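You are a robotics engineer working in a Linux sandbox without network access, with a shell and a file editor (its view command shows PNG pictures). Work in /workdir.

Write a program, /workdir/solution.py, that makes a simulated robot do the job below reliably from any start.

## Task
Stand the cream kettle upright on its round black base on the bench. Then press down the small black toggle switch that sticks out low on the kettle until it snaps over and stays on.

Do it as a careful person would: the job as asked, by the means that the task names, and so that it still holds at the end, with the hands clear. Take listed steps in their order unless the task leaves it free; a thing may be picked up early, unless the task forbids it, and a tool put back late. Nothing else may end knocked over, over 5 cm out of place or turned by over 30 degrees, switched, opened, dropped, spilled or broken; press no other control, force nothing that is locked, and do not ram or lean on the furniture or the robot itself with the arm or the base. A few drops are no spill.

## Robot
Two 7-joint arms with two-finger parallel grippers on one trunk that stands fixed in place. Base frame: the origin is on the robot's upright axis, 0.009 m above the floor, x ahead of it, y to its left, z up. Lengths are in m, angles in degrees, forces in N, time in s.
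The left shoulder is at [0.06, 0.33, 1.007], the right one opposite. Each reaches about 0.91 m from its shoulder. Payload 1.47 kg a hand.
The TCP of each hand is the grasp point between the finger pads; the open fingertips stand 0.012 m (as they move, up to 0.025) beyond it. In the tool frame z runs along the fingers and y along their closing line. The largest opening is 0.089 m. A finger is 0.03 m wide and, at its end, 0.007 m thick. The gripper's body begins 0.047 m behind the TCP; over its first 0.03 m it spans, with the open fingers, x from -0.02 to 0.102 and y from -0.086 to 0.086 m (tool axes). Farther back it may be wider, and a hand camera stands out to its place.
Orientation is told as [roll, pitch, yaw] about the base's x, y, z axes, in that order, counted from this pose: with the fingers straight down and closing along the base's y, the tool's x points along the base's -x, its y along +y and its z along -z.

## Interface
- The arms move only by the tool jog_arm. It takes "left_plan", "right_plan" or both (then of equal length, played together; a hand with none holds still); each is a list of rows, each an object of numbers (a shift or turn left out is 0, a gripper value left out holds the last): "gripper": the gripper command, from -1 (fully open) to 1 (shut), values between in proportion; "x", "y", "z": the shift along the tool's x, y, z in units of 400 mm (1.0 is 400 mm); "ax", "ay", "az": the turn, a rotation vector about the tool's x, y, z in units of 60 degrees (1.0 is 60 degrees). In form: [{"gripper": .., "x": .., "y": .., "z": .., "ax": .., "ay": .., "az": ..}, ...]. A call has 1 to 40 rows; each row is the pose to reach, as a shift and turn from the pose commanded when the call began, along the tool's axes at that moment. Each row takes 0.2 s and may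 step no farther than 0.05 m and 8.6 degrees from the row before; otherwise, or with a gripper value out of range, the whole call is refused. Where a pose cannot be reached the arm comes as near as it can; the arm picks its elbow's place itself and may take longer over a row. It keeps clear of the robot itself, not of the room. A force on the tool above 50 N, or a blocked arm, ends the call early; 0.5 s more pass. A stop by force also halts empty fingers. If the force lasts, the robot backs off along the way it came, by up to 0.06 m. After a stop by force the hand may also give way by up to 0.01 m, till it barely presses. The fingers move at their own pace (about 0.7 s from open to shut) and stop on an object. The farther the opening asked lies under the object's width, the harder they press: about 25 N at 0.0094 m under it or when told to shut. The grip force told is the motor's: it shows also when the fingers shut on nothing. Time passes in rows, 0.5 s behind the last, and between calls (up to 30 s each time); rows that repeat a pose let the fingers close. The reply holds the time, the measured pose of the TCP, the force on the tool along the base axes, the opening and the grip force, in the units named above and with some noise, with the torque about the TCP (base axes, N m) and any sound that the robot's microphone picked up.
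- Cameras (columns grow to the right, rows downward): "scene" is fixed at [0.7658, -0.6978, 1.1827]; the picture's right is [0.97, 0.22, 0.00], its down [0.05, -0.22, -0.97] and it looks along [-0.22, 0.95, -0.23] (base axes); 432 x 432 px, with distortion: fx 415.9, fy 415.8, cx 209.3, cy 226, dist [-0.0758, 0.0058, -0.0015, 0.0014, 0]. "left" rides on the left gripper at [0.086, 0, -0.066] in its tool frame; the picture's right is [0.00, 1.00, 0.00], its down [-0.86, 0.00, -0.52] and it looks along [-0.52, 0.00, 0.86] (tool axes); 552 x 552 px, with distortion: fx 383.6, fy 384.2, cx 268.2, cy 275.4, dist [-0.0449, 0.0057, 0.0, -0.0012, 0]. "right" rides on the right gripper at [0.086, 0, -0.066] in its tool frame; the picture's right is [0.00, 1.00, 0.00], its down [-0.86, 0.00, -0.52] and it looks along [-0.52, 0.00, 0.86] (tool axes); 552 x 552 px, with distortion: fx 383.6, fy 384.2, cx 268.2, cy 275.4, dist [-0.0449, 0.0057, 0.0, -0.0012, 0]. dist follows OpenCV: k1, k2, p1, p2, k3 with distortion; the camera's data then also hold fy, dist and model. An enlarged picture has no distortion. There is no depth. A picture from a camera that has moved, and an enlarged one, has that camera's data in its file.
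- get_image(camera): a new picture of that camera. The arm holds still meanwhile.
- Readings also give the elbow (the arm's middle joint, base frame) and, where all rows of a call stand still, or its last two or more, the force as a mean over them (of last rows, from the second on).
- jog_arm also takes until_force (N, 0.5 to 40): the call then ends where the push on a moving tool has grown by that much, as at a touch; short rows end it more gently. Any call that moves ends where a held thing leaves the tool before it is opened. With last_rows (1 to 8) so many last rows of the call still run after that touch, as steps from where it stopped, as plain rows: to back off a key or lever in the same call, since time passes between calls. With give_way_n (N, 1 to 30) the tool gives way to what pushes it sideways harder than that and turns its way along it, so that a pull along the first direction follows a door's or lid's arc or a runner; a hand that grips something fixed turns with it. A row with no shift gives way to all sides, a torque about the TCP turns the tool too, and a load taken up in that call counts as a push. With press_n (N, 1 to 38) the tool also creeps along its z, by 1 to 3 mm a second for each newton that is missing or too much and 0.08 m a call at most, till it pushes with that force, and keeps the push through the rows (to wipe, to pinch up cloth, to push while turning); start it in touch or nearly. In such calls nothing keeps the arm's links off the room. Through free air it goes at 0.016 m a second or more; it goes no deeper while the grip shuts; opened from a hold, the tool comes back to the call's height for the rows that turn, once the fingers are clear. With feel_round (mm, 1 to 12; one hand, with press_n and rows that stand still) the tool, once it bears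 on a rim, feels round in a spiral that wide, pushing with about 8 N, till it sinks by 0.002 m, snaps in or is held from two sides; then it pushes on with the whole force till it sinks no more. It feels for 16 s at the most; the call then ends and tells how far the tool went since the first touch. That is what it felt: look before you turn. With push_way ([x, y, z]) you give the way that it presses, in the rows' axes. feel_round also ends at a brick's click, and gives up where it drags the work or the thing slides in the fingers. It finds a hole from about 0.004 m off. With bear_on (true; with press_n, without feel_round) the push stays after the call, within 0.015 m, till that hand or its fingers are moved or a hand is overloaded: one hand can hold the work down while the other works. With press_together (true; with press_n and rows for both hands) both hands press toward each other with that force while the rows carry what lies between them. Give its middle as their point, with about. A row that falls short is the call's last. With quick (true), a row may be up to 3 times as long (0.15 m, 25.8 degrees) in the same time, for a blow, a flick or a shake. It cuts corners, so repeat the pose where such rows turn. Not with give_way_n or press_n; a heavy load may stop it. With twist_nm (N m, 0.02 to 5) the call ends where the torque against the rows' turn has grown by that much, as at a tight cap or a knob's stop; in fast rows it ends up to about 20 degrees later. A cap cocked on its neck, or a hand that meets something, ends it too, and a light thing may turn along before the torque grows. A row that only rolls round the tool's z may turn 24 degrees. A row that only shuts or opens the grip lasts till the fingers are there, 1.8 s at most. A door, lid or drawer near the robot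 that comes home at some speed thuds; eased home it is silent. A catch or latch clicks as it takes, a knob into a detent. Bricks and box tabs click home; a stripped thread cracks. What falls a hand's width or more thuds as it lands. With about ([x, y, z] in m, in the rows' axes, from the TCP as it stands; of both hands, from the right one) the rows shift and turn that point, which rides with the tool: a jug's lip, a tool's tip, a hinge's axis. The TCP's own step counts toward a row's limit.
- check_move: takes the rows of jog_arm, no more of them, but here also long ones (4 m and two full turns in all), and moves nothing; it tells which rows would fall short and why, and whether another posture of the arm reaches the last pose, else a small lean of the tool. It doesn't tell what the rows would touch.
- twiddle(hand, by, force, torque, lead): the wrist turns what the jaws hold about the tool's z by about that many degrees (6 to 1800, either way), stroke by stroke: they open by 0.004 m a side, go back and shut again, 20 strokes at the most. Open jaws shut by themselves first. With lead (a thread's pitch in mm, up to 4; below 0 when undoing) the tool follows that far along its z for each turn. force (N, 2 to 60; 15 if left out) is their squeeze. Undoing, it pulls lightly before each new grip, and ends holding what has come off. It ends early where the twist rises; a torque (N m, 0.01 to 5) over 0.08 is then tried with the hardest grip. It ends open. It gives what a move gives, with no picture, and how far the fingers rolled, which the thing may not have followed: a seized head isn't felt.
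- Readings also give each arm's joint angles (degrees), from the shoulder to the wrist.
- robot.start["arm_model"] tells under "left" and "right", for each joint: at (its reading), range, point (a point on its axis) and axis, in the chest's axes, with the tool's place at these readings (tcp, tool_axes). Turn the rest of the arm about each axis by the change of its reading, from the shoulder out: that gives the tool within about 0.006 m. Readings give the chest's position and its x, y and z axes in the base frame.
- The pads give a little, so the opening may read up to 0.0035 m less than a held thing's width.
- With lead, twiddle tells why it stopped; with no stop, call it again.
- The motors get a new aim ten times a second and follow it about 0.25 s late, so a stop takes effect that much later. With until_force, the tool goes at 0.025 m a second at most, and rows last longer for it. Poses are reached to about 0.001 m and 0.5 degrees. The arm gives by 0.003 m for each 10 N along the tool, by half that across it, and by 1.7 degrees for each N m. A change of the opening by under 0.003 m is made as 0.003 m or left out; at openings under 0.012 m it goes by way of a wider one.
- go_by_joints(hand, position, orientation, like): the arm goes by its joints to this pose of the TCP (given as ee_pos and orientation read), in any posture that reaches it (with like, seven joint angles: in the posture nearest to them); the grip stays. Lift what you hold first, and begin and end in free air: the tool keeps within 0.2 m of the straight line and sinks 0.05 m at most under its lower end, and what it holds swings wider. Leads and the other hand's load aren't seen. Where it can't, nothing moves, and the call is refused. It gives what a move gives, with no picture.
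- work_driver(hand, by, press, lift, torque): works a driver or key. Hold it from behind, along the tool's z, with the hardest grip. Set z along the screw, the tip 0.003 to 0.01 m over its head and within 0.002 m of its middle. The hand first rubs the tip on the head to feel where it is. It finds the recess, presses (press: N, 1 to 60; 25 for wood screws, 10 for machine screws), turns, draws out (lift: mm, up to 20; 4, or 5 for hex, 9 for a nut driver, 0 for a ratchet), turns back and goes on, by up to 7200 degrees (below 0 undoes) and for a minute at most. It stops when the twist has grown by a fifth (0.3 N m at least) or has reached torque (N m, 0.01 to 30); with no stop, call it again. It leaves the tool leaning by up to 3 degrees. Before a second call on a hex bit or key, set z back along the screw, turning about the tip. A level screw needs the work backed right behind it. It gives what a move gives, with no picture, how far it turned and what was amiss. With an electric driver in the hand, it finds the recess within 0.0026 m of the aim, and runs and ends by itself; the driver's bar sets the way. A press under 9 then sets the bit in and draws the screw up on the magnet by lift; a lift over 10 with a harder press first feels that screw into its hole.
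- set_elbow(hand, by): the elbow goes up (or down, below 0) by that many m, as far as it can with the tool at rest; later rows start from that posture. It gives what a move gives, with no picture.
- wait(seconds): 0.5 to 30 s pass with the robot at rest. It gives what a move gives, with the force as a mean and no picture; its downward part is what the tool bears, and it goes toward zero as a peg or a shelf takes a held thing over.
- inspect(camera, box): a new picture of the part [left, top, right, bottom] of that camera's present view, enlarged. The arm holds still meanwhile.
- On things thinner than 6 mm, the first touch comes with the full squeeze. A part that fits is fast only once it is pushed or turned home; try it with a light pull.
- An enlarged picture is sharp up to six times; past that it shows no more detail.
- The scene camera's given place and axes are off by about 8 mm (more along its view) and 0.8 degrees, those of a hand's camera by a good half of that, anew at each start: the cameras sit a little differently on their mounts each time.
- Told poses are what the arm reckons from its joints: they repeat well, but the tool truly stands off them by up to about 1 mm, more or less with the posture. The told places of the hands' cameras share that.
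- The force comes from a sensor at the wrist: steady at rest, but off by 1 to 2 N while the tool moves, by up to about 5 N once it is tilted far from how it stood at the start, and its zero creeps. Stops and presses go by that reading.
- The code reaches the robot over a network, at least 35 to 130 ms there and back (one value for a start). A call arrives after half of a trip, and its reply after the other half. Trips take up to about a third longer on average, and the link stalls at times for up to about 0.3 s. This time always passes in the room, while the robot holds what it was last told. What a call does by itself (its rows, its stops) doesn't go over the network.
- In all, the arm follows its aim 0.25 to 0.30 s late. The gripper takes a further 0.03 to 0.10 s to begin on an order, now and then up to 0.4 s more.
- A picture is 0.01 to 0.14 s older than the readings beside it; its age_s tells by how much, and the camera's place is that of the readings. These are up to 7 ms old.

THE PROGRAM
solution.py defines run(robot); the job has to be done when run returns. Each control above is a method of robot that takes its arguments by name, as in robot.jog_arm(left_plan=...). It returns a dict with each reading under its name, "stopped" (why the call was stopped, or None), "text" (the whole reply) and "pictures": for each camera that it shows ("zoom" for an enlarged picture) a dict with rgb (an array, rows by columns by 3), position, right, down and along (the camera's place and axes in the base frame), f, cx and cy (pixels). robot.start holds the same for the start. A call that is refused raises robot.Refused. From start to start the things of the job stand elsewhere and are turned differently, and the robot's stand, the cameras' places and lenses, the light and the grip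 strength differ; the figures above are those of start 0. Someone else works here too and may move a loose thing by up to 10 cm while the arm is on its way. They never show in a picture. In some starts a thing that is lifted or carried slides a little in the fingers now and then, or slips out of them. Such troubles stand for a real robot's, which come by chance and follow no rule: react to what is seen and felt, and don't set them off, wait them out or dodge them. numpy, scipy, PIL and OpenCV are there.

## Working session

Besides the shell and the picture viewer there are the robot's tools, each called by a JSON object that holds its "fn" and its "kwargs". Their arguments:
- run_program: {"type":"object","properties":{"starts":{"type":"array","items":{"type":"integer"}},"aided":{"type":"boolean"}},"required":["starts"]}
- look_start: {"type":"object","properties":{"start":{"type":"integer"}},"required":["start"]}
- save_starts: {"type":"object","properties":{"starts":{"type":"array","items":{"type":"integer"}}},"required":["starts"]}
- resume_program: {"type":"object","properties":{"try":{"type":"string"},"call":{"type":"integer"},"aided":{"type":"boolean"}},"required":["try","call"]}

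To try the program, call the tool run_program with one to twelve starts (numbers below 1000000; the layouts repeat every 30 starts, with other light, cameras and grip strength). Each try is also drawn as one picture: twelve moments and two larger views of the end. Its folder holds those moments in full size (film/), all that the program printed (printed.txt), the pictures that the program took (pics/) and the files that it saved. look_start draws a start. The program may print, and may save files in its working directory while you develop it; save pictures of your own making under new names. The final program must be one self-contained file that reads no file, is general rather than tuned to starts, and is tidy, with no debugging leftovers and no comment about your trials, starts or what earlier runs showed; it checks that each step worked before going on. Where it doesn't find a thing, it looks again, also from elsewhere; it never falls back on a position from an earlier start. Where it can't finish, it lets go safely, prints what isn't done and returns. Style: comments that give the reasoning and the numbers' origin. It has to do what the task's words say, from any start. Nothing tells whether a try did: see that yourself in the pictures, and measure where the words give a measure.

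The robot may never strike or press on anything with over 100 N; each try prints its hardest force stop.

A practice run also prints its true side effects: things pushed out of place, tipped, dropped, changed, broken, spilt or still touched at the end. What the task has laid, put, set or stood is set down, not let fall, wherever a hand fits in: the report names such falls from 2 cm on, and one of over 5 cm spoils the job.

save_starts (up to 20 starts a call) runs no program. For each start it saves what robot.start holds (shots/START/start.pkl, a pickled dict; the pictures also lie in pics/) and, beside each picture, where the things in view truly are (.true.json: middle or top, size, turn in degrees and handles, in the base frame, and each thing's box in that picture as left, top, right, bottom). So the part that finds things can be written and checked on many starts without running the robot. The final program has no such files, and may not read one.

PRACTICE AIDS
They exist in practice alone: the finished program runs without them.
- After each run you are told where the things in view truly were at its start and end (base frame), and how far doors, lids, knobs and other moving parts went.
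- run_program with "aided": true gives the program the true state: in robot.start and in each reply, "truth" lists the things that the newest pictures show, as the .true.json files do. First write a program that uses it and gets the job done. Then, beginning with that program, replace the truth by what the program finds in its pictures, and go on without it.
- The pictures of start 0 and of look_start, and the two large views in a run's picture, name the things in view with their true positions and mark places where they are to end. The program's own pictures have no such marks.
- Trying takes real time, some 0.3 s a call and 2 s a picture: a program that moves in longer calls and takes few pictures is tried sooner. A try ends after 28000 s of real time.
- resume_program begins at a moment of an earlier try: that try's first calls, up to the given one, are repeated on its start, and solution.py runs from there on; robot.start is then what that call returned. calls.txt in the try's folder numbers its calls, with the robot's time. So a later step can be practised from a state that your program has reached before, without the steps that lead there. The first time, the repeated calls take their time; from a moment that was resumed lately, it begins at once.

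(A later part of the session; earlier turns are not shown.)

```bash
cd /workdir && sed -n 480,960p solution.py
```

```text
    return Edges(*(np.concatenate(column) for column in zip(*pieces)))


def pick_edges(edges, keep):
    return Edges(*(column[keep] for column in edges))


def edge_piece(points, along, outward, part, keep=True):
    points, along, outward = np.broadcast_arrays(points, along, outward)
    edges = Edges(points, unit(along), unit(outward), np.full(len(points), part))
    return pick_edges(edges, np.broadcast_to(keep, len(points)))


def dome_edges(middle, axes, eye, count):
    """The upper half of an ellipsoid's outline."""
    sight = (eye - middle) / axes
    distance = max(np.linalg.norm(sight), 1.0)
    side = unit(np.cross(sight, UP))
    top = np.cross(side, sight / distance)
    angle = np.linspace(0, np.pi, count)[:, None]
    outward = np.cos(angle) * side + np.sin(angle) * top
    along = np.cos(angle) * top - np.sin(angle) * side
    points = middle + axes * (sight / distance ** 2 + np.sqrt(1 - distance ** -2) * outward)
    return edge_piece(points, axes * along, axes * outward, ROUND, points[:, 0] > -0.04)    # not by the spout


def kettle_edges(eye, switch, over_base):
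    """The outlines of the kettle's black parts as seen from the eye; all in the kettle's frame."""
    def faces(points, least):
        return np.sum(unit(eye - points) * heading(bearing(points)), axis=1) > least

    ring = heading(np.arange(0, 360, 4.0))
    foot = FOOT_RADIUS * ring
    pieces = [edge_piece(foot + BAND_TOP * UP, np.cross(UP, ring), UP, ROUND, faces(foot, 0.1)),
              dome_edges(LID_MIDDLE, LID_AXES, eye, 25), dome_edges(KNOB_MIDDLE, KNOB_AXES, eye, 7)]
    if not over_base:                       # there the foot is black on black
        pieces.append(edge_piece(foot - 0.0006 * ring, np.cross(UP, ring), -UP, ROUND, faces(foot, 0.1)))

    places = np.linspace(0.006, 0.211, 50)
    line, along = HANDLE_LINE(places), unit(HANDLE_LINE(places, 1))
    across = np.cross(along, unit(eye - line))
    for outward in (unit(across), -unit(across)):
        pieces.append(edge_piece(line + TUBE_RADIUS * outward, along, outward, TELLTALE,
                                 np.linalg.norm(across, axis=1) > 0.6))     # not where seen end on

    heights = np.linspace(GAUGE_HEIGHTS[0] + 0.009, GAUGE_HEIGHTS[1] - 0.009, 10)[:, None]
    for angle, sign in zip(GAUGE_BEARINGS, (-1, 1)):
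        points = body_radius(heights) * heading(angle) + heights * UP
        pieces.append(edge_piece(points, points[-1] - points[0], sign * heading(angle + 90), TELLTALE,
                                 faces(points, 0.35)))

    (near, far), half = PADDLE_RADII, PADDLE_HALF_WIDTH
    corners = np.array([[near, -half], [far, -half], [far, half], [near, half]])
    for a, b in zip(corners, corners[1:]):
        ends = paddle_point(*np.array([a, b]).T, PADDLE_OUTLINE[0], switch)
        outward = unit(np.cross(ends[1] - ends[0], UP))
        lower = (eye - ends[0]) @ outward > 0
        flat = a + np.linspace(0.2, 0.8, 6)[:, None] * (b - a)
        points = paddle_point(*flat.T, PADDLE_OUTLINE[0 if lower else 1], switch)
        pieces.append(edge_piece(points, ends[1] - ends[0], outward + (-UP if lower else UP), TELLTALE))
    return join_edges(pieces)


def base_edges(base, eye):
    """The base's outline: its lower edge toward the eye and its upper edge beyond."""
    ring = heading(np.arange(0, 360, 3.0))
    points = base + BASE_RADIUS * ring
    front = (np.sum((eye - points) * ring, axis=1) > 0)[:, None]
    return edge_piece(points + np.where(front, 0, BASE_OUTLINE_TOP) * UP, np.cross(UP, ring),
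                      ring + np.where(front, -UP, UP), BASE)


def match_edges(view, edges, reach):
    """Look across each edge, this many m either way, for a step from black to light.

    Gives the distance to the step in pixels (nan for none), how that distance changes as the
    point moves, the pixels to a metre, and whether the background is light enough to tell.
    """
    pixels, depth = view.project(edges.points)
    slopes = np.stack([view.project(edges.points + 1e-4 * axis)[0] - pixels for axis in np.eye(3)], 2) / 1e-4
    along = np.einsum("nij,nj->ni", slopes, edges.along)
    normal = unit(np.stack([along[:, 1], -along[:, 0]], axis=1))
    gradient = np.einsum("ni,nij->nj", normal, slopes)
    sign = np.sign(np.sum(gradient * edges.outward, axis=1))[:, None]
    normal, gradient = sign * normal, sign * gradient
    scale = view.focal[0] / depth
    span = max(2.0, reach * np.median(scale))

    steps = np.arange(-np.ceil(span) - 2, np.ceil(span) + 2.1, 0.5)
    probes = pixels[:, None] + steps[:, None] * normal[:, None]
    profile = map_coordinates(view.grey, [probes[..., 1], probes[..., 0]], order=1, mode="nearest")
    rise, inner, outer, steps = profile[:, 6:-2] - profile[:, 2:-6], profile[:, :-8], profile[:, 8:], steps[4:-4]
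    peak = (rise >= np.roll(rise, 1, 1)) & (rise >= np.roll(rise, -1, 1)) & (rise > 0.06)
    peak[:, [0, -1]] = False
    score = rise * (peak & (inner < 0.7 * outer) & (inner < 0.6)) * np.exp(-0.5 * (steps / span) ** 2)
    index, best = np.arange(len(pixels)), np.clip(score.argmax(axis=1), 1, len(steps) - 2)
    before, at, after = (rise[index, best + k] for k in (-1, 0, 1))
    offset = steps[best] + 0.25 * (before - after) / np.minimum(before - 2 * at + after, -1e-6)
    found = score[index, best] > 0
    return np.where(found, offset, np.nan), gradient, scale, found | (outer[:, len(steps) // 2] > 0.4)


class Estimate:
    """Where the things are and how the cameras sit, with the covariance of it all.

    Shifts are in m and turns in radians.  The kettle has a place, a lean about x and y, and a yaw.
    """
    BASE, KETTLE, SIZE = slice(18, 21), slice(21, 27), 27

    def __init__(self):
        self.x = np.zeros(self.SIZE)
        self.x[self.BASE] = self.x[self.KETTLE][:3] = WORK_PLACE
        # The mounts' errors are those in the robot's description, largest along the view.
        hand, scene = [0.0025, 0.0025, 0.006] + [0.006] * 3, [0.005, 0.005, 0.01] + [0.009] * 3
        self.cov = np.diag(np.square(2 * hand + scene + [1.0, 1.0, 0.02] + [1.0] * 6))
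        self.switch = 0.0                   # how far the switch is taken to be down
        self.hits, self.tested = np.zeros((2, len(CAMERAS), 3))      # edges, by camera and part

    def copy(self):
        other = Estimate()
        other.x, other.cov = self.x.copy(), self.cov.copy()
        return other

    @property
    def base(self):
        """Middle of the base's underside."""
        return self.x[self.BASE].copy()

    @property
    def bench(self):
        return self.base[2]

    @property
    def kettle(self):
        place, lean, yaw = np.split(self.x[self.KETTLE].copy(), [3, 5])
        return Pose(place, Rotation.from_rotvec([*lean, 0]).as_matrix() @ turn(UP, np.degrees(yaw[0])))

    def forget(self, first, values, spreads):
        """Start anew on these unknowns, with these guesses."""
        index = np.arange(first, first + len(values))
        self.cov[index, :] = self.cov[:, index] = 0
        self.x[index], self.cov[index, index] = values, np.square(spreads)

    def guess_kettle(self, pose):
        slant = np.cross(UP, pose.R[:, 2])
        yaw = bearing(Rotation.from_rotvec(-slant).apply(pose.R[:, 0]))
        self.forget(self.KETTLE.start, [*pose.p, *slant[:2], np.radians(yaw)], [0.03, 0.03, 0.01, 0.03, 0.03, 0.3])

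    def guess_base(self, place):
        self.forget(self.BASE.start, place[:2], [0.03, 0.03])

    def stand_level(self, height):
        """Take in that the kettle stands level, this high over the bench."""
        H = np.zeros((3, self.SIZE))
        H[0, [23, 20]], H[1, 24], H[2, 25] = (1, -1), 1, 1
        gain = self.cov @ H.T @ np.linalg.inv(H @ self.cov @ H.T + np.diag(np.square([0.0004, 0.002, 0.002])))
        self.x = self.x + gain @ ([height, 0, 0] - H @ self.x)
        self.cov = self.cov - gain @ H @ self.cov

    def mount(self, views):
        for view in views:
            view.mount(self.x[6 * view.camera:6 * view.camera + 6])

    def edges(self, view, with_kettle, with_base):
        """The edges that this view should show."""
        kettle, pieces = self.kettle, []
        eye = kettle.inverse().apply(view.pose.p)
        if with_kettle:
            over_base = with_base and level_norm(kettle.p - self.base) < BASE_RADIUS + FOOT_RADIUS
            own = kettle_edges(eye, self.switch, over_base)
            pieces.append(Edges(kettle.apply(own.points), own.along @ kettle.R.T, own.outward @ kettle.R.T, own.part))
        if with_base:
            pieces.append(base_edges(self.base, view.pose.p))
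        edges = join_edges(pieces)
        edges = pick_edges(edges, view.in_frame(*view.project(edges.points)))
        hidden = behind_balls(edges.points, view.pose.p, view.middles, view.radii)
        if with_kettle:
            # The kettle's foot and lid are black and round too, and must not pass for the base.
            margin = np.where(edges.part == BASE, 0.004, -0.001)[:, None]
            hidden |= behind_body(kettle.inverse().apply(edges.points), eye, margin)
        return pick_edges(edges, ~hidden)

    def fit(self, views, with_kettle=True, with_base=True):
        """Pull the outlines onto the pictures' edges, first from far and then ever more closely."""
        # Each picture also has errors of its own: the arm stands off its told pose by up to
        # 1 mm, and blur or glare moves all edges to one side by a fraction of a pixel.
        own_spread = np.array([0.0005] * 3 + [0.001] * 3 + [0.3])
        count = self.SIZE + 7 * len(views)
        prior = np.diag(np.r_[np.zeros(self.SIZE), np.tile(own_spread ** -2, len(views))])
        prior[:self.SIZE, :self.SIZE] = np.linalg.inv(self.cov)
        start = np.r_[self.x, np.zeros(count - self.SIZE)]
        state = start.copy()
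        for reach in (0.02, 0.016, 0.012, 0.008, 0.005, 0.003, 0.002, 0.002):
            normal, pull = prior.copy(), prior @ (start - state)
            self.hits[:] = self.tested[:] = 0
            kettle = self.kettle
            for i, view in enumerate(views):
                mount, own = 6 * view.camera, self.SIZE + 7 * i
                view.mount(state[mount:mount + 6] + state[own:own + 6])
                edges = self.edges(view, with_kettle, with_base)
                if len(edges.points) < 8:
                    continue
                offset, gradient, scale, testable = match_edges(view, edges, reach)
                offset = offset - state[own + 6]
                self.tested[view.camera] += np.bincount(edges.part, testable, 3)
                self.hits[view.camera] += np.bincount(edges.part, np.abs(offset) < np.maximum(1.0, 0.0012 * scale), 3)

                J = np.zeros((len(offset), count))
                on_base = (edges.part == BASE)[:, None]
                J[:, self.BASE] = gradient * on_base
                J[:, self.KETTLE] = np.hstack([gradient, np.cross(edges.points - kettle.p, gradient)]) * ~on_base
                J[:, mount:mount + 6] = J[:, own:own + 6] = -np.hstack(
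                    [gradient @ view.pose.R, np.cross(edges.points - view.pose.p, gradient) @ view.pose.R])
                J[:, own + 6] = 1

                # Edges are good to about 0.3 pixels and the model to 0.3 mm.  Neighbours err alike,
                # so four count as one, and those far off count little.
                spread = np.hypot(0.3, max(0.0003, (reach - 0.002) / 3) * scale)
                offset = np.nan_to_num(offset, nan=1e6)
                weight = (offset < 1e5) / (spread ** 2 + offset ** 2 / 2) / 4
                normal += J.T @ (weight[:, None] * J)
                pull += J.T @ (weight * offset)
            state += np.linalg.solve(normal, pull)
            self.x = state[:self.SIZE].copy()
        self.cov = np.linalg.inv(normal)[:self.SIZE, :self.SIZE]
        return self

    def support(self, part):
        """Share of this part's edges that the last fit found; a handful of edges proves little."""
        hits, tested = self.hits[:, part], self.tested[:, part]
        # Other things may hide a part from the fixed camera; then the hands' pictures have to prove more.
        return max(hits.sum() / (tested.sum() + 24), hits[:-1].sum() / (tested[:-1].sum() + 24))

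    def kettle_support(self):
        return min(self.support(ROUND), self.support(TELLTALE))

    def shows_kettle(self):
        return self.kettle_support() > FAIR_FIT

    def shows_base(self):
        return self.support(BASE) > FAIR_FIT


def best_cells(score_of, bench, count):
    """The best few separate places on the bench within the arms' reach, on a 1 cm grid."""
    x, y = np.meshgrid(np.arange(0.1, 1.15, 0.01), np.arange(-1.1, 1.1, 0.01), indexing="ij")
    cells = np.stack([x, y, np.full_like(x, bench)], axis=-1)
    score = score_of(cells.reshape(-1, 1, 3)).reshape(x.shape)
    peaks = np.flatnonzero((score == maximum_filter(score, size=7)) & (score > 0))
    return cells.reshape(-1, 3)[peaks[np.argsort(-score.flat[peaks])[:count]]]


def kettle_guesses(views, height):
    """Likely poses of the kettle: a pale body between a black lid and a black foot, then its handle."""
    depths = [view.robot_depth() for view in views]

    def place_score(cells):
        total = 0.0
        for view, depth in zip(views, depths):
            front = heading(bearing(view.pose.p - cells) + np.linspace(-55, 55, 5))
            body = np.concatenate([cells + body_radius(h) * front + h * UP for h in (0.04, 0.1, 0.165)], 1)
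            lid = cells + 0.035 * heading(np.arange(0, 360, 60.0)) + (LID_MIDDLE[2] + LID_AXES[2]) * UP
            # The band is thin, so it may lie a few pixels off.
            near_dark = cv2.dilate(view.dark, np.ones((9, 9), np.uint8))
            parts = [view.shares(view.pale, body, depth), view.shares(view.dark, lid, depth),
                     view.shares(near_dark, cells + FOOT_RADIUS * front + BAND_TOP / 2 * UP, depth)]
            total = total + sum(shown * np.log(np.clip(mean, 0.05, 0.8) / 0.4) for mean, shown in parts)
        return total

    yaws = np.arange(0, 360, 5.0)
    marks = np.vstack([HANDLE_LINE(np.linspace(0.015, 0.2, 16)),
                       paddle_point(np.array([0.105, 0.112, 0.119]), 0, SWITCH_PIVOT[1]),
                       [body_radius(h) * heading(GAUGE_BEARINGS[1] - 5) + h * UP for h in (0.05, 0.09, 0.13)]])
    marks = marks @ turn(UP, yaws).transpose(0, 2, 1)
    for place in best_cells(place_score, height, 4):
        score = 0.0
        for view, depth in zip(views, depths):
            near_dark = cv2.dilate(view.dark, np.ones((5, 5), np.uint8))
            mean, shown = view.shares(near_dark, place + marks, depth, ~behind_body(marks, view.pose.p - place))
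            score = score + shown * (mean - 0.4)
        peaks = np.flatnonzero(score == maximum_filter(score, size=7, mode="wrap"))
        for i in peaks[np.argsort(-score[peaks])[:3]]:
            yield upright(place, yaws[i])


def leaning_guesses(kettle):
    """The kettle at this place as it may have sagged in the grip, or come to rest on the base's edge."""
    return [Pose(kettle.p, turn(axis, lean) @ turn(UP, kettle.yaw))
            for lean in (5, 13) for axis in heading(np.arange(0, 360, 45.0))]


def base_guesses(views, bench, kettle):
    """Likely places of the base: a black disc with a light ring round it."""
    ring = heading(np.arange(0, 360, 30.0))

    def score(cells):
        total = 0.0
        for view in views:
            depth = view.robot_depth()
            clear = ~behind_body(kettle.inverse().apply(cells + BASE_FLOOR * UP), kettle.inverse().apply(view.pose.p))
            parts = [view.shares(view.dark, cells + (BASE_RADIUS - 0.015) * ring + BASE_FLOOR * UP, depth, clear),
                     view.shares(1 - view.dark, cells + (BASE_RADIUS + 0.025) * ring + BASE_FLOOR * UP, depth, clear)]
            total = total + sum(shown * np.log(np.clip(mean, 0.05, 1) / 0.55) for mean, shown in parts)
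        return total

    return best_cells(score, bench, 4)


def locate(known, views, expected, switch):
    """Fit kettle and base to these views; the kettle alone if the base doesn't show; else None.

    Either thing may have been moved since the last look, so its last place (expected for the
    kettle) is only the first guess, and the whole bench is searched where that doesn't fit.
    """
    def attempt(kettle, base):
        estimate = known.copy()
        estimate.switch = switch
        estimate.guess_kettle(kettle)
        estimate.guess_base(known.base if base is None else base)
        return estimate.fit(views, with_base=base is not None)

    def kettle_candidates():
        if expected is not None:
            yield from [expected, *leaning_guesses(expected)]
        for rise in (0.0, BASE_FLOOR, -0.015):
            known.mount(views)
            yield from list(kettle_guesses(views, known.bench + rise))
        yield from leaning_guesses(best.kettle)
        yield best.kettle

    best = Estimate()
    for guess in kettle_candidates():
        best = max(best, attempt(guess, None if expected is None else known.base), key=Estimate.kettle_support)
        if best.kettle_support() > SURE_FIT:
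            break
    if best.shows_kettle() and best.support(BASE) < SURE_FIT:
        known.mount(views)
        for base in [best.base, *base_guesses(views, known.bench, best.kettle), best.kettle.p]:
            estimate = attempt(best.kettle, base)
            if estimate.shows_kettle() and estimate.support(BASE) > SURE_FIT:   # a plain ring is easily mistaken
                return estimate
        if not best.shows_base():
            best = attempt(best.kettle, None)
    return best if best.shows_kettle() else None


# ---------------------------------------------------------------- planning

# The grip on the handle's upright, low enough for the open inner finger to pass under the top bar.
# The upright stays on the pads' front half, because the fingertips fold over one that lies deeper.
GRIP_POINT, GRIP_SHORT = np.array([0.1228, 0.0, 0.125]), 0.003
# Rolled by this much, the fingers' edges bear 0.05 m apart, and the kettle's 1.5 N m about the
# handle just balances the squeeze.  A little dip keeps the wrist well above the bench.
GRIP_ROLL, GRIP_DIPS = 27.0, (10.0, 0.0, 22.0)
GRIP_WIDTH = 0.042              # the opening at which both edges touch the handle
GRIP_OPENING = GRIP_WIDTH + 0.018
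STAND_OFF = 0.08                # the hand takes its last look from this far back
CARRY_HEIGHT = BASE_RIM + 0.014     # clears the base, yet a slip would hardly be a fall
HOVER = 0.35                    # over the bench; swings this high pass over all that stands on it
LEAST_REACH, AMPLE_REACH = 0.012, 0.08  # reach to spare
STOP_GAP = BASE_RADIUS + KETTLE_SPAN    # a stop on the bench keeps this far from the base's middle
SPECKS = 5                      # so many points of clutter may be mere specks on the bench
SLIDE_HEIGHT = 0.065            # above the switch, and less than the foot's radius so that it won't tip
SLIDE_RADIUS = body_radius(SLIDE_HEIGHT)
RUB_RADIUS = 0.065              # the bench's friction acts this far out, between a full foot's 0.052 and its rim
SLIP_ANGLE = 20.0               # a fingertip slips on the smooth body where its push would slant more
PRESS_RADIUS = 0.114            # middle of the paddle
TIP_EDGE = np.array([-0.015, 0.0, FINGERTIP])   # the edge of the shut fingertips, away from the camera

CAMERA_PLACE, CAMERA_LEAN = np.array([0.086, 0.0, -0.066]), 31.0    # on the hand, from its description

# A move puts the tool at a pose in the kettle's frame, and takes it along as that frame goes to a goal.
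Move = namedtuple("Move", "arm tool goal loaded")
Route = namedtuple("Route", "hover posture room sweep")


def parts_gap(points):
    """Distance from the kettle's handle, knob, spout and switch; all in its frame."""
    spout = [TUBE_RADIUS - FOOT_RADIUS, 0, BODY_TOP - TUBE_RADIUS]
    parts = np.vstack([HANDLE_LINE(np.linspace(0, 0.217, 20)), KNOB_MIDDLE, spout,
                       PRESS_RADIUS * heading(SWITCH_BEARING) + SWITCH_PIVOT[1] * UP])
    return cdist(points.reshape(-1, 3), parts).min(axis=1).reshape(points.shape[:-1]) - TUBE_RADIUS


def kettle_gap(points):
    """Distance from the whole kettle, in its frame."""
    height = np.minimum(points[..., 2], LID_MIDDLE[2] + LID_AXES[2])
    body = np.hypot(np.maximum(level_norm(points) - body_radius(height), 0), points[..., 2] - height)
    return np.minimum(body, parts_gap(points))


def hand_gap(tool, balls=HAND_BALLS, gap=kettle_gap):
    """Distance from the kettle to these balls of the hand."""
    return np.min(gap(tool.apply(balls[:, :3])) - balls[:, 3])


@cache
def grip_poses():
    """Tool poses on the handle from either side, with the camera on top and leaning outward; each with a cost."""
    return [(Pose(GRIP_POINT, tool_axes(90 * side, dip, GRIP_ROLL * side)).backed(GRIP_SHORT),
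             abs(dip - GRIP_DIPS[0]) / 40) for side in (1, -1) for dip in GRIP_DIPS]


@cache
def slide_poses(back):
    """Tool poses whose shut fingertips touch the body at this bearing."""
    spot = SLIDE_RADIUS * heading(back) + SLIDE_HEIGHT * UP
    poses = []
    for aside in (-90, -65, -40, -15, 15, 40, 65, 90):
        # The dip lifts the hand over low things on the bench, and the roll turns its camera outward.
        R = tool_axes(back + 180 - aside, 30, np.sign(aside) * 90)
        # Fingers that lie along the body reach past the spot and push with their sides.
        poses.append(Pose(spot - R @ TIP_EDGE, R).backed(-FINGERTIP / 2 if abs(aside) == 90 else 0.0))
    return poses


@cache
def press_poses():
    """Tool poses that touch the paddle and clear the kettle, each with a cost for its slant."""
    spot, poses = paddle_point(PRESS_RADIUS, 0.0, PADDLE_TOP), []
    for aside in range(-90, 91, 15):
        for dip in (35, 45, 55):
            R = tool_axes(SWITCH_BEARING + 180 + aside, dip)
            poses.append((Pose(spot - R @ TIP_EDGE, R), 0.3 * (aside / 90) ** 2 + abs(dip - 45) / 100))
    return [(tool, cost) for tool, cost in poses if hand_gap(tool) > 0.012]


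def spare_reach(arm, tool, places, yaws, loaded):
    """Reach that is left with the tool held so on a kettle at these places and yaws."""
    axes = turn(UP, yaws)
    return arm.chain.spare_reach(places + axes @ tool.p, axes @ tool.R[:, 2], places if loaded else None)


def strain(arm, tool, places, yaws, loaded=False):
    """Cost of holding the tool so on a kettle at these places and yaws, where a whole carry counts 1."""
    spare, axes = spare_reach(arm, tool, places, yaws, loaded), turn(UP, yaws)
    bend = wrap(bearing(axes @ tool.R[:, 2]) - bearing(places + axes @ tool.p - arm.chain.shoulder))
    # The last centimetres of reach leave no room for corrections, and a hand that points
    # across the arm swings the wrist out wide among the other things.
    cost = 2 * np.clip(1 - spare / AMPLE_REACH, 0, None) ** 2 + 0.5 * (bend / 90) ** 4
    return np.where(spare > LEAST_REACH, cost, np.inf)


def clutter(views, kettle):
    """Points round the kettle that no camera shows as bare bench: other things, and all beyond the edge."""
    x, y = np.meshgrid(*2 * [np.arange(-0.42, 0.42, 0.006)])    # finer than the edge's brown strip
    cells = kettle.p + np.column_stack([x.ravel(), y.ravel(), np.zeros(x.size)])
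    bare, hidden = False, True
    for view in views:
        rays = (view.pose.p - cells) / (view.pose.p[2] - kettle.p[2])
        behind = np.any([kettle_gap(kettle.inverse().apply(cells + height * rays)) < 0.02
                         for height in np.arange(0, KETTLE_HEIGHT, 0.02)], axis=0)
        bare |= view.shares(view.bare(), cells[:, None], view.robot_depth(), ~behind[:, None])[0] > 0.5
        hidden &= behind
    return cells[~bare & ~hidden]


def stops(kettle, base, in_the_way):
    """Places to change the grip: on the line from kettle to base, and nearer to the robot where the bench is bare."""
    span = level_norm(base - kettle.p)
    shares = 1 - np.arange(0, span - STOP_GAP, 0.03)[:, None] / span
    rows = [base + shares * (kettle.p - base) * [1, 1, 0]]
    for _ in range(3):
        nearer = rows[-1] - 0.035 * heading(bearing(rows[-1]))
        met = np.sum(level_norm(nearer[:, None] - in_the_way) < FOOT_RADIUS + 0.03, axis=1)
        rows.append(nearer[(met <= SPECKS) & (level_norm(nearer - base) > STOP_GAP)])
    return np.vstack(rows)


def carries(arms, kettle, base, in_the_way):
    """The carries that may come next, each with the cost of the whole job by way of it."""
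    places = np.vstack([base + BASE_FLOOR * UP, stops(kettle, base, in_the_way)])
    yaws = np.arange(0, 360, 10.0)
    holds = [(arm, grip, 1 + cost, strain(arm, grip, places[:, None], yaws, True))
             for arm in arms for grip, cost in grip_poses()]

    # What is left to do from each place and yaw: the press once it is on the base, or further carries.
    rest = np.full((len(places), len(yaws)), np.inf)
    rest[0] = np.min([strain(arm, tool, places[0], yaws) + cost for arm in arms for tool, cost in press_poses()], 0)
    for _ in range(3):
        rest = np.min([rest] + [cost + table + np.min(table + rest) for _, _, cost, table in holds], axis=0)
```

```bash
cd /workdir && sed -n 960,1419p solution.py
```

```text
        rest = np.min([rest] + [cost + table + np.min(table + rest) for _, _, cost, table in holds], axis=0)

    swing = np.abs(wrap(yaws - kettle.yaw))
    rest[(level_norm(places - kettle.p)[:, None] < 0.004) & (swing < 20)] = np.inf      # that would change nothing
    for arm, grip, cost, table in holds:
        total = cost + strain(arm, grip, kettle.p, kettle.yaw, True) + table + rest + swing / 400
        for place, yaw in zip(*np.unravel_index(np.argsort(total, axis=None)[:16], total.shape)):
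            yield total[place, yaw], Move(arm, grip, upright(places[place], yaws[yaw]), True)


def pushed(kettle, tip, shift):
    """Where the kettle goes when a fingertip on its body moves by this much.  Off its middle, the push turns it."""
    for place in tip + np.linspace(0, 1, 7)[1:, None] * shift:
        inward, middle = bearing(kettle.p - place), kettle.apply(BALANCE_POINT)
        lever = np.cross(UP, place - middle) / RUB_RADIUS
        give = np.eye(3) + np.outer(lever, lever)       # how the touched point moves under a push
        slant = wrap(bearing(np.linalg.solve(give, shift)) - inward)
        push = heading(inward + np.clip(slant, -SLIP_ANGLE, SLIP_ANGLE))
        push *= max(0.0, SLIDE_RADIUS - level_norm(kettle.p - place)) / (heading(inward) @ give @ push)
        yaw = kettle.yaw + np.degrees(lever @ push / RUB_RADIUS)
        kettle = upright(middle + push - turn(UP, yaw) @ BALANCE_POINT, yaw)
    return kettle


def slides(arms, kettle, base, in_the_way):
    """Straight pushes that slide or turn the kettle over bare bench, so that its handle is better to reach."""
    def reach(pose):
        # The turn may come out a third more or less than reckoned.
        yaws = kettle.yaw + wrap(pose.yaw - kettle.yaw) * np.array([2, 4]) / 3
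        return min(AMPLE_REACH, max(spare_reach(arm, grip, pose.p, yaws, True).min()
                                    for arm in arms for grip, _ in grip_poses()))

    def clear(tool):
        # The hand's flat side faces the kettle, and is 0.012 m slimmer than its balls.
        return hand_gap(tool) > -0.007 and hand_gap(tool, finger_balls(0), parts_gap) > 0.008

    def met(pose):
        # The handle's lower end is 0.03 m up, and a push may go 0.02 m astray.
        near = in_the_way[level_norm(in_the_way - pose.p) < KETTLE_SPAN + 0.02]
        return np.sum(kettle_gap(pose.inverse().apply(near + 0.03 * UP)) < 0.02)

    least_reach, most_met = reach(kettle) + 0.01, met(kettle) + SPECKS
    for back in range(45, 316, 15):
        tip = kettle.apply(SLIDE_RADIUS * heading(back))
        for slant in (-30, -18, -8, 0, 8, 18, 30):
            step, moved = 0.025 * heading(kettle.yaw + back + 180 + slant), kettle
            for count in range(1, 7):
                moved, goal = pushed(moved, tip + (count - 1) * step, step), kettle.shifted(count * step)
                if met(moved) > most_met or level_norm(moved.p - base) < min(STOP_GAP, level_norm(kettle.p - base)):
                    break
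                gained = reach(moved)
                if gained < least_reach:
                    continue
                # A push is not exact, and one may not be enough, so each centimetre gained counts by itself.
                rest = [cost for cost, _ in carries(arms, moved, base, in_the_way)] if gained > LEAST_REACH else []
                rest = min(rest + [8.0]) + 40 * (AMPLE_REACH - gained)
                for tool in slide_poses(back):
                    if clear(tool) and clear(moved.inverse() @ goal @ tool):
                        for arm in arms:
                            cost = strain(arm, tool, np.array([kettle.p, goal.p]), kettle.yaw).sum()
                            yield cost + rest + 0.05 * count, Move(arm, tool, goal, False)


def presses(arms, kettle):
    for arm in arms:
        for tool, cost in press_poses():
            yield strain(arm, tool, kettle.p, kettle.yaw) + cost, Move(arm, tool, kettle, False)


def hover_over(arm, pose, bench):
    """Where the hand changes between swinging and jogging: high, and a little nearer to stay in reach."""
    return pose.shifted((bench + HOVER - pose.p[2]) * UP + 0.05 * heading(bearing(arm.chain.shoulder - pose.p)))


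def follow(chain, q, steps, bench):
    """The least room that each posture leaves on these steps, and the middles of the balls that the arm sweeps.

    A step is a pose of the tool, one of the kettle, and whether the hand bears it.
    Each kind of room counts from 0, which is too tight, to 1, which is plenty.
    """
    rooms, sweep = [np.ones(len(q)), (chain.joint_room(q) - 4) / 26], []
    links = slice(2, len(LINK_RADII))       # those that reach over the bench
    for tool, kettle, loaded in steps:
        before, (q, there) = q, chain.solve(q, tool, 6)
        middles, radii = chain.balls(q, GRIP_OPENING)
        rooms += [np.where(there, (chain.joint_room(q) - 4) / 26, -1),
                  (60 - np.degrees(np.abs(q - before).max(axis=1))) / 40,
                  ((kettle_gap(kettle.inverse().apply(middles[:, links])) - radii[links]).min(axis=1) - 0.02) / 0.04,
                  ((middles[..., 2] - radii)[:, links].min(axis=1) - bench - 0.03) / 0.1]
        if loaded:
            rooms.append((chain.spare_torque(q, kettle.apply(BALANCE_POINT)) - 2) / 6)
        sweep.append(middles)
    return np.min(rooms, axis=0), sweep


def find_route(arm, hover, steps, kettle, bench):
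    """The posture at the hover pose that leaves most room on the swing there and on these steps, or None."""
    chain = arm.chain
    seeds = np.random.default_rng(0).uniform(0.8 * chain.low, 0.8 * chain.high, (150, 7))
    first, there = chain.solve(np.vstack([arm.joints, chain.rest, seeds]), hover, 40)
    for posture in arm.missed:
        there &= np.degrees(np.abs(first - posture)).max(axis=1) > OTHER_POSTURE
    first = first[there]
    if not len(first):
        return None

    room, sweep = follow(chain, first, steps, bench)
    shares = np.linspace(0, 1, 12)[1:, None]
    line = arm.pose.p + shares * (hover.p - arm.pose.p)
    for share in shares:
        q = arm.joints + share * (first - arm.joints)
        middles, radii = chain.balls(q, GRIP_OPENING)
        # The robot straightens a swing's curve, but may refuse a wide one; so those are the last resort.
        room = np.min([room, np.maximum((0.5 - cdist(chain.forward(q)[0], line).min(axis=1)) / 0.2, 0.01),
                       ((kettle_gap(kettle.inverse().apply(middles)) - radii).min(axis=1) - 0.02) / 0.04,
                       ((middles[..., 2] - radii)[:, 2:].min(axis=1) - bench - 0.1) / 0.1], axis=0)
        sweep.append(middles)
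    # Among roomy postures a near one is best, since it makes the smallest swing.
    best = np.argmax(np.where(room > 0, room - np.degrees(np.abs(first - arm.joints)).mean(axis=1) / 150, -9))
    return Route(hover, first[best], room[best], (np.array(sweep)[:, best], radii)) if room[best] > 0 else None


def steps_of(move, kettle, bench):
    """The hover pose, and the steps from it down and in to the kettle, on to the goal, and out and up again."""
    arm, tool, goal, loaded = move
    way_in, way_out = ([pose, pose.backed(STAND_OFF), hover_over(arm, pose.backed(STAND_OFF), bench)]
                       for pose in (kettle @ tool, goal @ tool))
    steps = [(pose, kettle, False) for pose in fill_in(way_in[::-1], 0.05, 10)]
    steps += [(pose @ tool, pose, loaded) for pose in [kettle] + fill_in([kettle, goal], 0.04, 8)]
    steps += [(pose, goal, False) for pose in fill_in(way_out, 0.05, 10)]
    return way_in[-1], steps


def manages(arm, steps, bench):
    """Whether the arm gets through these steps from the posture it has, using up half of a plan's margins."""
    return follow(arm.chain, arm.joints[None], steps, bench)[0][0] > -0.15


def choose(options, kettle, bench):
    """The move with the least sum of cost and want of room, and its route; or None."""
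    best, least = None, np.inf
    for cost, move in sorted(options, key=lambda option: option[0])[:60]:
        if cost >= least - 0.2:             # no later one can be much better
            break
        route = find_route(move.arm, *steps_of(move, kettle, bench), kettle, bench)
        if route and cost + 1 - route.room < least:
            best, least = (move, route), cost + 1 - route.room
    return best


def lookouts(arm, target, bench, sweep):
    """Tool poses from which this arm's camera sees the target past the other arm's sweep, best first."""
    middles, radii = sweep
    near = np.linalg.norm(middles[:, -1] - target, axis=1) < 0.3
    blockers = middles[near].reshape(-1, 3), np.tile(radii, near.sum())
    marks = target + FOOT_RADIUS * heading(np.arange(0, 360, 45.0))
    ahead = bearing(target - arm.chain.shoulder)
    options = []
    for aside in range(-45, 91, 15):
        for reach in (0.24, 0.31, 0.38):
            eye = arm.chain.shoulder + reach * heading(ahead + arm.side * aside)
            eye[2] = bench + HOVER + 0.04
            dip = np.degrees(np.arctan2(eye[2] - target[2], level_norm(target - eye)))
            R = tool_axes(bearing(target - eye), dip + CAMERA_LEAN, 180)
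            pose = Pose(eye - R @ CAMERA_PLACE, R)
            spans = np.linalg.norm(pose.apply(HAND_BALLS[:, :3])[:, None, None] - middles, axis=-1)
            gap = (spans - radii - HAND_BALLS[:, 3, None, None]).min()
            if gap > 0.08:
                hidden = behind_balls(marks, eye, *blockers).mean()
                options.append((np.linalg.norm(target - eye) + 0.3 * hidden - min(gap, 0.2), pose))
    return [pose for _, pose in sorted(options, key=lambda option: option[0])]


# ---------------------------------------------------------------- the job

GUARD = 6.0             # a push that tells of a touch: the force reading is off by up to 2 N while moving
HANGING, RESTING = 9.0, 3.0         # of the kettle's 14 N the hand bears more, or less, than this
WHOLE_KETTLE = 0.17     # radius of a ball round its middle that holds all of it
PRESS_FORCES = (10.0, 15.0, 20.0, 25.0)     # the kettle would tip at about 28 N on the paddle
ROUNDS = 16             # a plain job takes two moves, an awkward one with mishaps about eight


class Job:
    def __init__(self, robot):
        self.robot = robot
        readings = dict(robot.start)
        self.arms = [Arm(robot, hand, readings) for hand in HANDS]
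        self.world, self.expected = Estimate(), None    # expected: the kettle's pose by the last look or move
        self.views = []
        self.seated = self.switched_on = False
        self.presses = 0
        self.setbacks = []                              # the moves that did not work

    def other(self, arm):
        return self.arms[1 - self.arms.index(arm)]

    # ------------------------------------------------------------ looking

    def pictures(self):
        """A picture from each camera, then enlarged ones of the place where the kettle should be."""
        views = [View(self.robot.get_image(camera=camera)["pictures"][camera], camera, self.arms)
                 for camera in CAMERAS]
        for camera, view in zip(CAMERAS, views):
            box = self.expected and view.box_round(self.expected.p + 0.1 * UP, WHOLE_KETTLE)
            if box:
                views.append(View(self.robot.inspect(camera=camera, box=box)["pictures"]["zoom"], camera, self.arms))
        return views

    def take_in(self, views, held=False, pressed=False):
        """Bring the estimate up to date.  False if the views don't show enough for that."""
        found = locate(self.world, views, self.expected, SWITCH_TRAVEL if pressed or self.switched_on else 0.0)
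        if found is None:
            return False
        kettle, offset = found.kettle, level_norm(found.kettle.p - found.base)
        # An arm may hide the base, but it has to show while the kettle is being set onto it.
        if offset < FOOT_RADIUS and not self.seated and not found.shows_base():
            return False
        # Resting on the dish's rim, the kettle would stand 3 mm higher and lean by over 2 degrees.
        # A view from above may misjudge the offset by 3 mm, which must not undo what better ones showed.
        self.seated = (not held and offset < (0.008 if self.seated else 0.005) and kettle.tilt < 1.2
                       and abs(kettle.p[2] - found.bench - BASE_FLOOR) < 0.003)
        if self.seated or (not held and offset > BASE_RADIUS + FOOT_RADIUS and kettle.tilt < 3):
            found.stand_level(BASE_FLOOR if self.seated else 0.0)
        self.switched_on = self.switched_on and self.seated     # off its base, the kettle switches off
        self.world, self.expected, self.views = found, found.kettle, views
        return True

    def look(self, **state):
        if not self.take_in(self.pictures(), **state):
            raise Trouble("the pictures don't show how the kettle stands")
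        return self.world.kettle

    def watch(self, arm, target, sweep=None, rank=0):
        """Aim this arm's camera at the target, from a place outside the other arm's sweep."""
        if sweep is None:
            middles, radii = self.other(arm).balls()
            sweep = middles[None], radii
        kettle, bench = self.expected or self.world.kettle, self.world.bench
        for pose in lookouts(arm, target, bench, sweep)[rank:rank + 6]:
            route = find_route(arm, pose, [], kettle, bench)
            if route and arm.swing_to(pose, route.posture):
                return True
        return False

    def survey(self):
        """Look with both hands where the things should be, then from elsewhere, then all along the bench."""
        target = ((self.expected or self.world.kettle).p + self.world.base) / 2
        places = [target, target] + [turn(UP, angle) @ WORK_PLACE for angle in (0, -35, 35, -70, 70)]
        for number, place in enumerate(places):
            for arm in self.arms:
                self.watch(arm, place + 0.05 * UP, rank=8 * (number % 2))
            if self.take_in(self.pictures()) and self.world.shows_base():
                return
            if number == 1:                 # what was known may have been wrong
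                self.world, self.expected = Estimate(), None
        raise GiveUp("kettle and base can't both be seen")

    # ------------------------------------------------------------ the moves

    def perform(self, move, route, opening, work):
        """Go down to the stand-off pose, check that nothing has been moved, work, and go up again."""
        arm, planned = move.arm, self.world

        def check_places():
            kettle = self.look()
            shift = max(level_norm(kettle.p - planned.kettle.p), level_norm(self.world.base - planned.base))
            if shift > 0.015 or abs(wrap(kettle.yaw - planned.kettle.yaw)) > 6:
                raise Trouble("the kettle or its base has been moved")
            return kettle

        if not self.watch(self.other(arm), (planned.kettle.p + move.goal.p) / 2 + 0.05 * UP, route.sweep):
            raise Trouble("the other arm finds no place out of the way")
        arm.set_fingers(opening)
        if not arm.swing_to(route.hover, route.posture):
            raise Trouble("the arm finds no way to the kettle")
        kettle, bench = check_places(), self.world.bench
        if not manages(arm, steps_of(move, kettle, bench)[1], bench):
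            raise Trouble("the arm came into a posture that does not suit the move")
        try:
            if not arm.move(kettle @ move.tool.backed(STAND_OFF), until_force=GUARD):
                raise Trouble("the hand did not get down to the kettle")
            work(move, check_places())
        finally:
            self.withdraw(arm)

    def withdraw(self, arm):
        """Up to where the arm may swing, but never with a finger caught in the handle."""
        for _ in range(5):
            arm.move(hover_over(arm, arm.aim, self.world.bench), until_force=GUARD)
            if arm.pose.p[2] > self.world.bench + HOVER - 0.05:
                return
            arm.move(arm.aim.backed(0.04), until_force=GUARD)
        raise GiveUp("the hand does not come free")

    def carry(self, move, kettle):
        """Grip the handle and take the kettle to the goal.  Whatever happens, it is set down before the hand opens."""
        arm, grip, goal, _ = move
        empty = arm.feel()

        def take(kettle, *goals, **options):
            """Take the kettle from this pose toward the goals.  Tells where it then is, and if it hangs free."""
            hold = kettle.inverse() @ arm.aim
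            steps = [(pose @ hold, pose, True) for pose in fill_in([kettle, *goals], 0.01, 3)]
            way = [tool for tool, _, _ in steps]
            if not manages(arm, steps, self.world.bench) or not arm.reaches(way):
                raise Trouble("the arm can't take the kettle there")
            arrived = arm.play(way, **options)
            self.expected = arm.pose @ hold.inverse()
            # A jerk in the grip also stops the arm.  That is no harm if the hand still holds the kettle well.
            if not arrived and not arm.readings["stopped"]:
                raise Trouble("the arm gives way under the kettle")
            force = arm.feel() - empty
            if -force[2] < RESTING or level_norm(force) > GUARD:
                raise Trouble("the kettle has slipped out or is caught")
            kettle = self.look(held=True)
            proper = kettle @ grip
            if np.linalg.norm(proper.p - arm.pose.p) > 0.03 or np.linalg.norm(proper.turn_to(arm.pose)) > 28:
                raise Trouble("the kettle has slid in the grip")
            return kettle, -force[2] > HANGING

        try:
            if not arm.move(kettle @ grip, until_force=GUARD):
                raise Trouble("the fingers met something on their way in")
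            kettle = self.look()
            if np.linalg.norm((kettle @ grip).p - arm.pose.p) > 0.006:      # they have 0.009 m a side
                raise Trouble("the handle is not between the fingers")
            arm.set_fingers(0)
            if abs(arm.read("width") - GRIP_WIDTH) > 0.007:
                raise Trouble("the fingers missed the handle")
            next_leg = self.leg_to_base if goal.p[2] > self.world.bench + BASE_FLOOR / 2 else self.leg_to_stop
            free = False
            # Each leg starts from a new look.  If all are used up, the next look tells what is left to do.
            for _ in range(12):
                if not free:
                    kettle, free = take(kettle, self.lifted(kettle))
                elif leg := next_leg(kettle, goal):
                    kettle, free = take(kettle, *leg, until_force=GUARD)
                else:
                    break
        finally:
            self.set_down(arm, empty)
            self.let_go(arm, grip)

    def lifted(self, kettle):
        return upright([*kettle.p[:2], self.world.bench + CARRY_HEIGHT], kettle.yaw)

    def leg_to_stop(self, kettle, goal):
        there = level_norm(kettle.p - goal.p) < 0.015 and abs(wrap(kettle.yaw - goal.yaw)) < 6
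        return [] if there else [self.lifted(kettle), self.lifted(goal)]

    def leg_to_base(self, kettle, goal):
        """Up to the base, which may have been moved; then over its middle; then down to just above its rim."""
        offset, rise = level_norm(kettle.p - self.world.base), kettle.p[2] - self.world.bench
        above = upright(self.world.base + (BASE_RIM + 0.005) * UP, goal.yaw)
        if offset > 0.01:
            share = 1 - STOP_GAP / offset if offset > STOP_GAP + 0.06 else 1.0
            return [self.lifted(kettle), self.lifted(kettle).toward(self.lifted(above), share)]
        # The dish's sloping rim takes up what is left.
        return [] if offset < 0.002 and kettle.tilt < 1.0 and rise < BASE_RIM + 0.008 else [above]

    def set_down(self, arm, empty):
        """Lower the hand till it bears nothing."""
        start, touched = arm.pose.p, False
        for _ in range(40):
            bears = (empty - arm.feel())[2]
            if bears < RESTING:
                break
            if touched or bears < HANGING:      # a stop by force backs off a little, so the rest goes in small steps
                arm.move(arm.aim.shifted(-0.0015 * UP))
            else:
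                touched = not arm.move(arm.aim.shifted(-0.05 * UP), step=0.002, until_force=bears - RESTING)
        self.expected = self.expected.shifted(arm.pose.p - start)

    def let_go(self, arm, grip):
        """Open, and draw the finger out of the handle as that now stands, since it may have slid in the grip."""
        arm.set_fingers(GRIP_OPENING)
        for _ in range(3):
            inside = self.world.kettle @ grip if self.take_in(self.pictures(), held=True) else arm.aim
            if np.linalg.norm(inside.p - arm.aim.p) > 0.05:     # the hand is no longer at the handle
                inside = arm.aim
            inside = inside.backed(max(0.0, -inside.inverse().apply(arm.aim.p)[2]))     # never deeper in
            if arm.move(inside, inside.backed(STAND_OFF), until_force=GUARD):
                return

    def slide(self, move, kettle):
        """Push the body along with the shut fingertips."""
        arm, tool, goal, _ = move
        try:
            if not arm.move(kettle @ tool.backed(0.01), until_force=GUARD):
                raise Trouble("the fingers met something on their way to the kettle")
            arrived = arm.move(kettle @ tool, goal @ tool, until_force=KETTLE_WEIGHT)   # more than any friction
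            self.expected = arm.pose @ tool.inverse()
            if not arrived:
                raise Trouble("the kettle does not slide")
        finally:
            arm.move(arm.aim.backed(STAND_OFF), until_force=GUARD)

    def press(self, move, kettle):
        """Push the paddle down, harder at each try, and see whether it stays down."""
        if self.presses == len(PRESS_FORCES):
            raise GiveUp("the switch does not stay down")
        arm, force, touch = move.arm, PRESS_FORCES[self.presses], kettle @ move.tool
        above = touch.shifted(0.008 * UP)
        try:
            if not arm.move(above, until_force=GUARD):
                raise Trouble("the fingers met something on their way to the switch")
            self.presses += 1
            # The paddle goes down by 0.01 m, and arm and fingers give by up to 0.0009 m for each newton.
            arm.move(touch.shifted(-(0.01 + 0.0009 * force) * UP), step=0.001, until_force=force)
            arm.move(above, step=0.01)
        finally:
            arm.move(arm.aim.backed(STAND_OFF), step=0.01)
        kettle = self.look(pressed=True)
        self.switched_on = lamp_lit(self.views[CAMERAS.index(arm.hand)], kettle)
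        if not self.switched_on:
            raise Trouble("the switch's lamp is not lit")

    def next_move(self):
        """Press if the kettle is seated; else, or if no arm reaches the switch, carry; else slide."""
        kettle, base = self.world.kettle, self.world.base
        if kettle.tilt > 25:
            raise GiveUp("the kettle has fallen over")
        in_the_way = clutter(self.views[:2], upright([*kettle.p[:2], self.world.bench], kettle.yaw))
        kinds = [(self.carry, GRIP_OPENING, lambda: carries(self.arms, kettle, base, in_the_way))]
        if self.seated:
            kinds.insert(0, (self.press, 0.0, lambda: presses(self.arms, kettle)))
        elif kettle.tilt < 1:
            kinds.append((self.slide, 0.0, lambda: slides(self.arms, kettle, base, in_the_way)))
        for work, opening, options in kinds:
            plan = choose(((cost + self.doubt(move), move) for cost, move in options()), kettle, self.world.bench)
            if plan:
                try:
                    return self.perform(*plan, opening, work)
                except Trouble as why:
                    self.setbacks.append(plan[0])
                    return print(f"Looking again: {why}.")
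        raise GiveUp("no arm reaches " + ("it" if self.seated else "the kettle's handle"))

    def doubt(self, move):
        """Extra cost of a move like one that did not work, so that others get their turn."""
        return 0.3 * sum(old.arm is move.arm and np.allclose(old.tool.R, move.tool.R) for old in self.setbacks)

    def do(self):
        self.take_in([View(self.robot.start["pictures"][camera], camera, self.arms) for camera in CAMERAS])
        for _ in range(ROUNDS):
            self.survey()
            if self.seated and self.switched_on:
                return
            self.next_move()
        raise GiveUp("too many moves did not work")


def run(robot):
    job = Job(robot)
    try:
        job.do()
        print("Done: the kettle stands on its base and its switch is on.")
    except (GiveUp, robot.Refused) as why:
        missing = "the switch is not on" if job.seated else "the kettle is not on its base and the switch is not on"
        print(f"Not done: {missing}, because {why}.")
```

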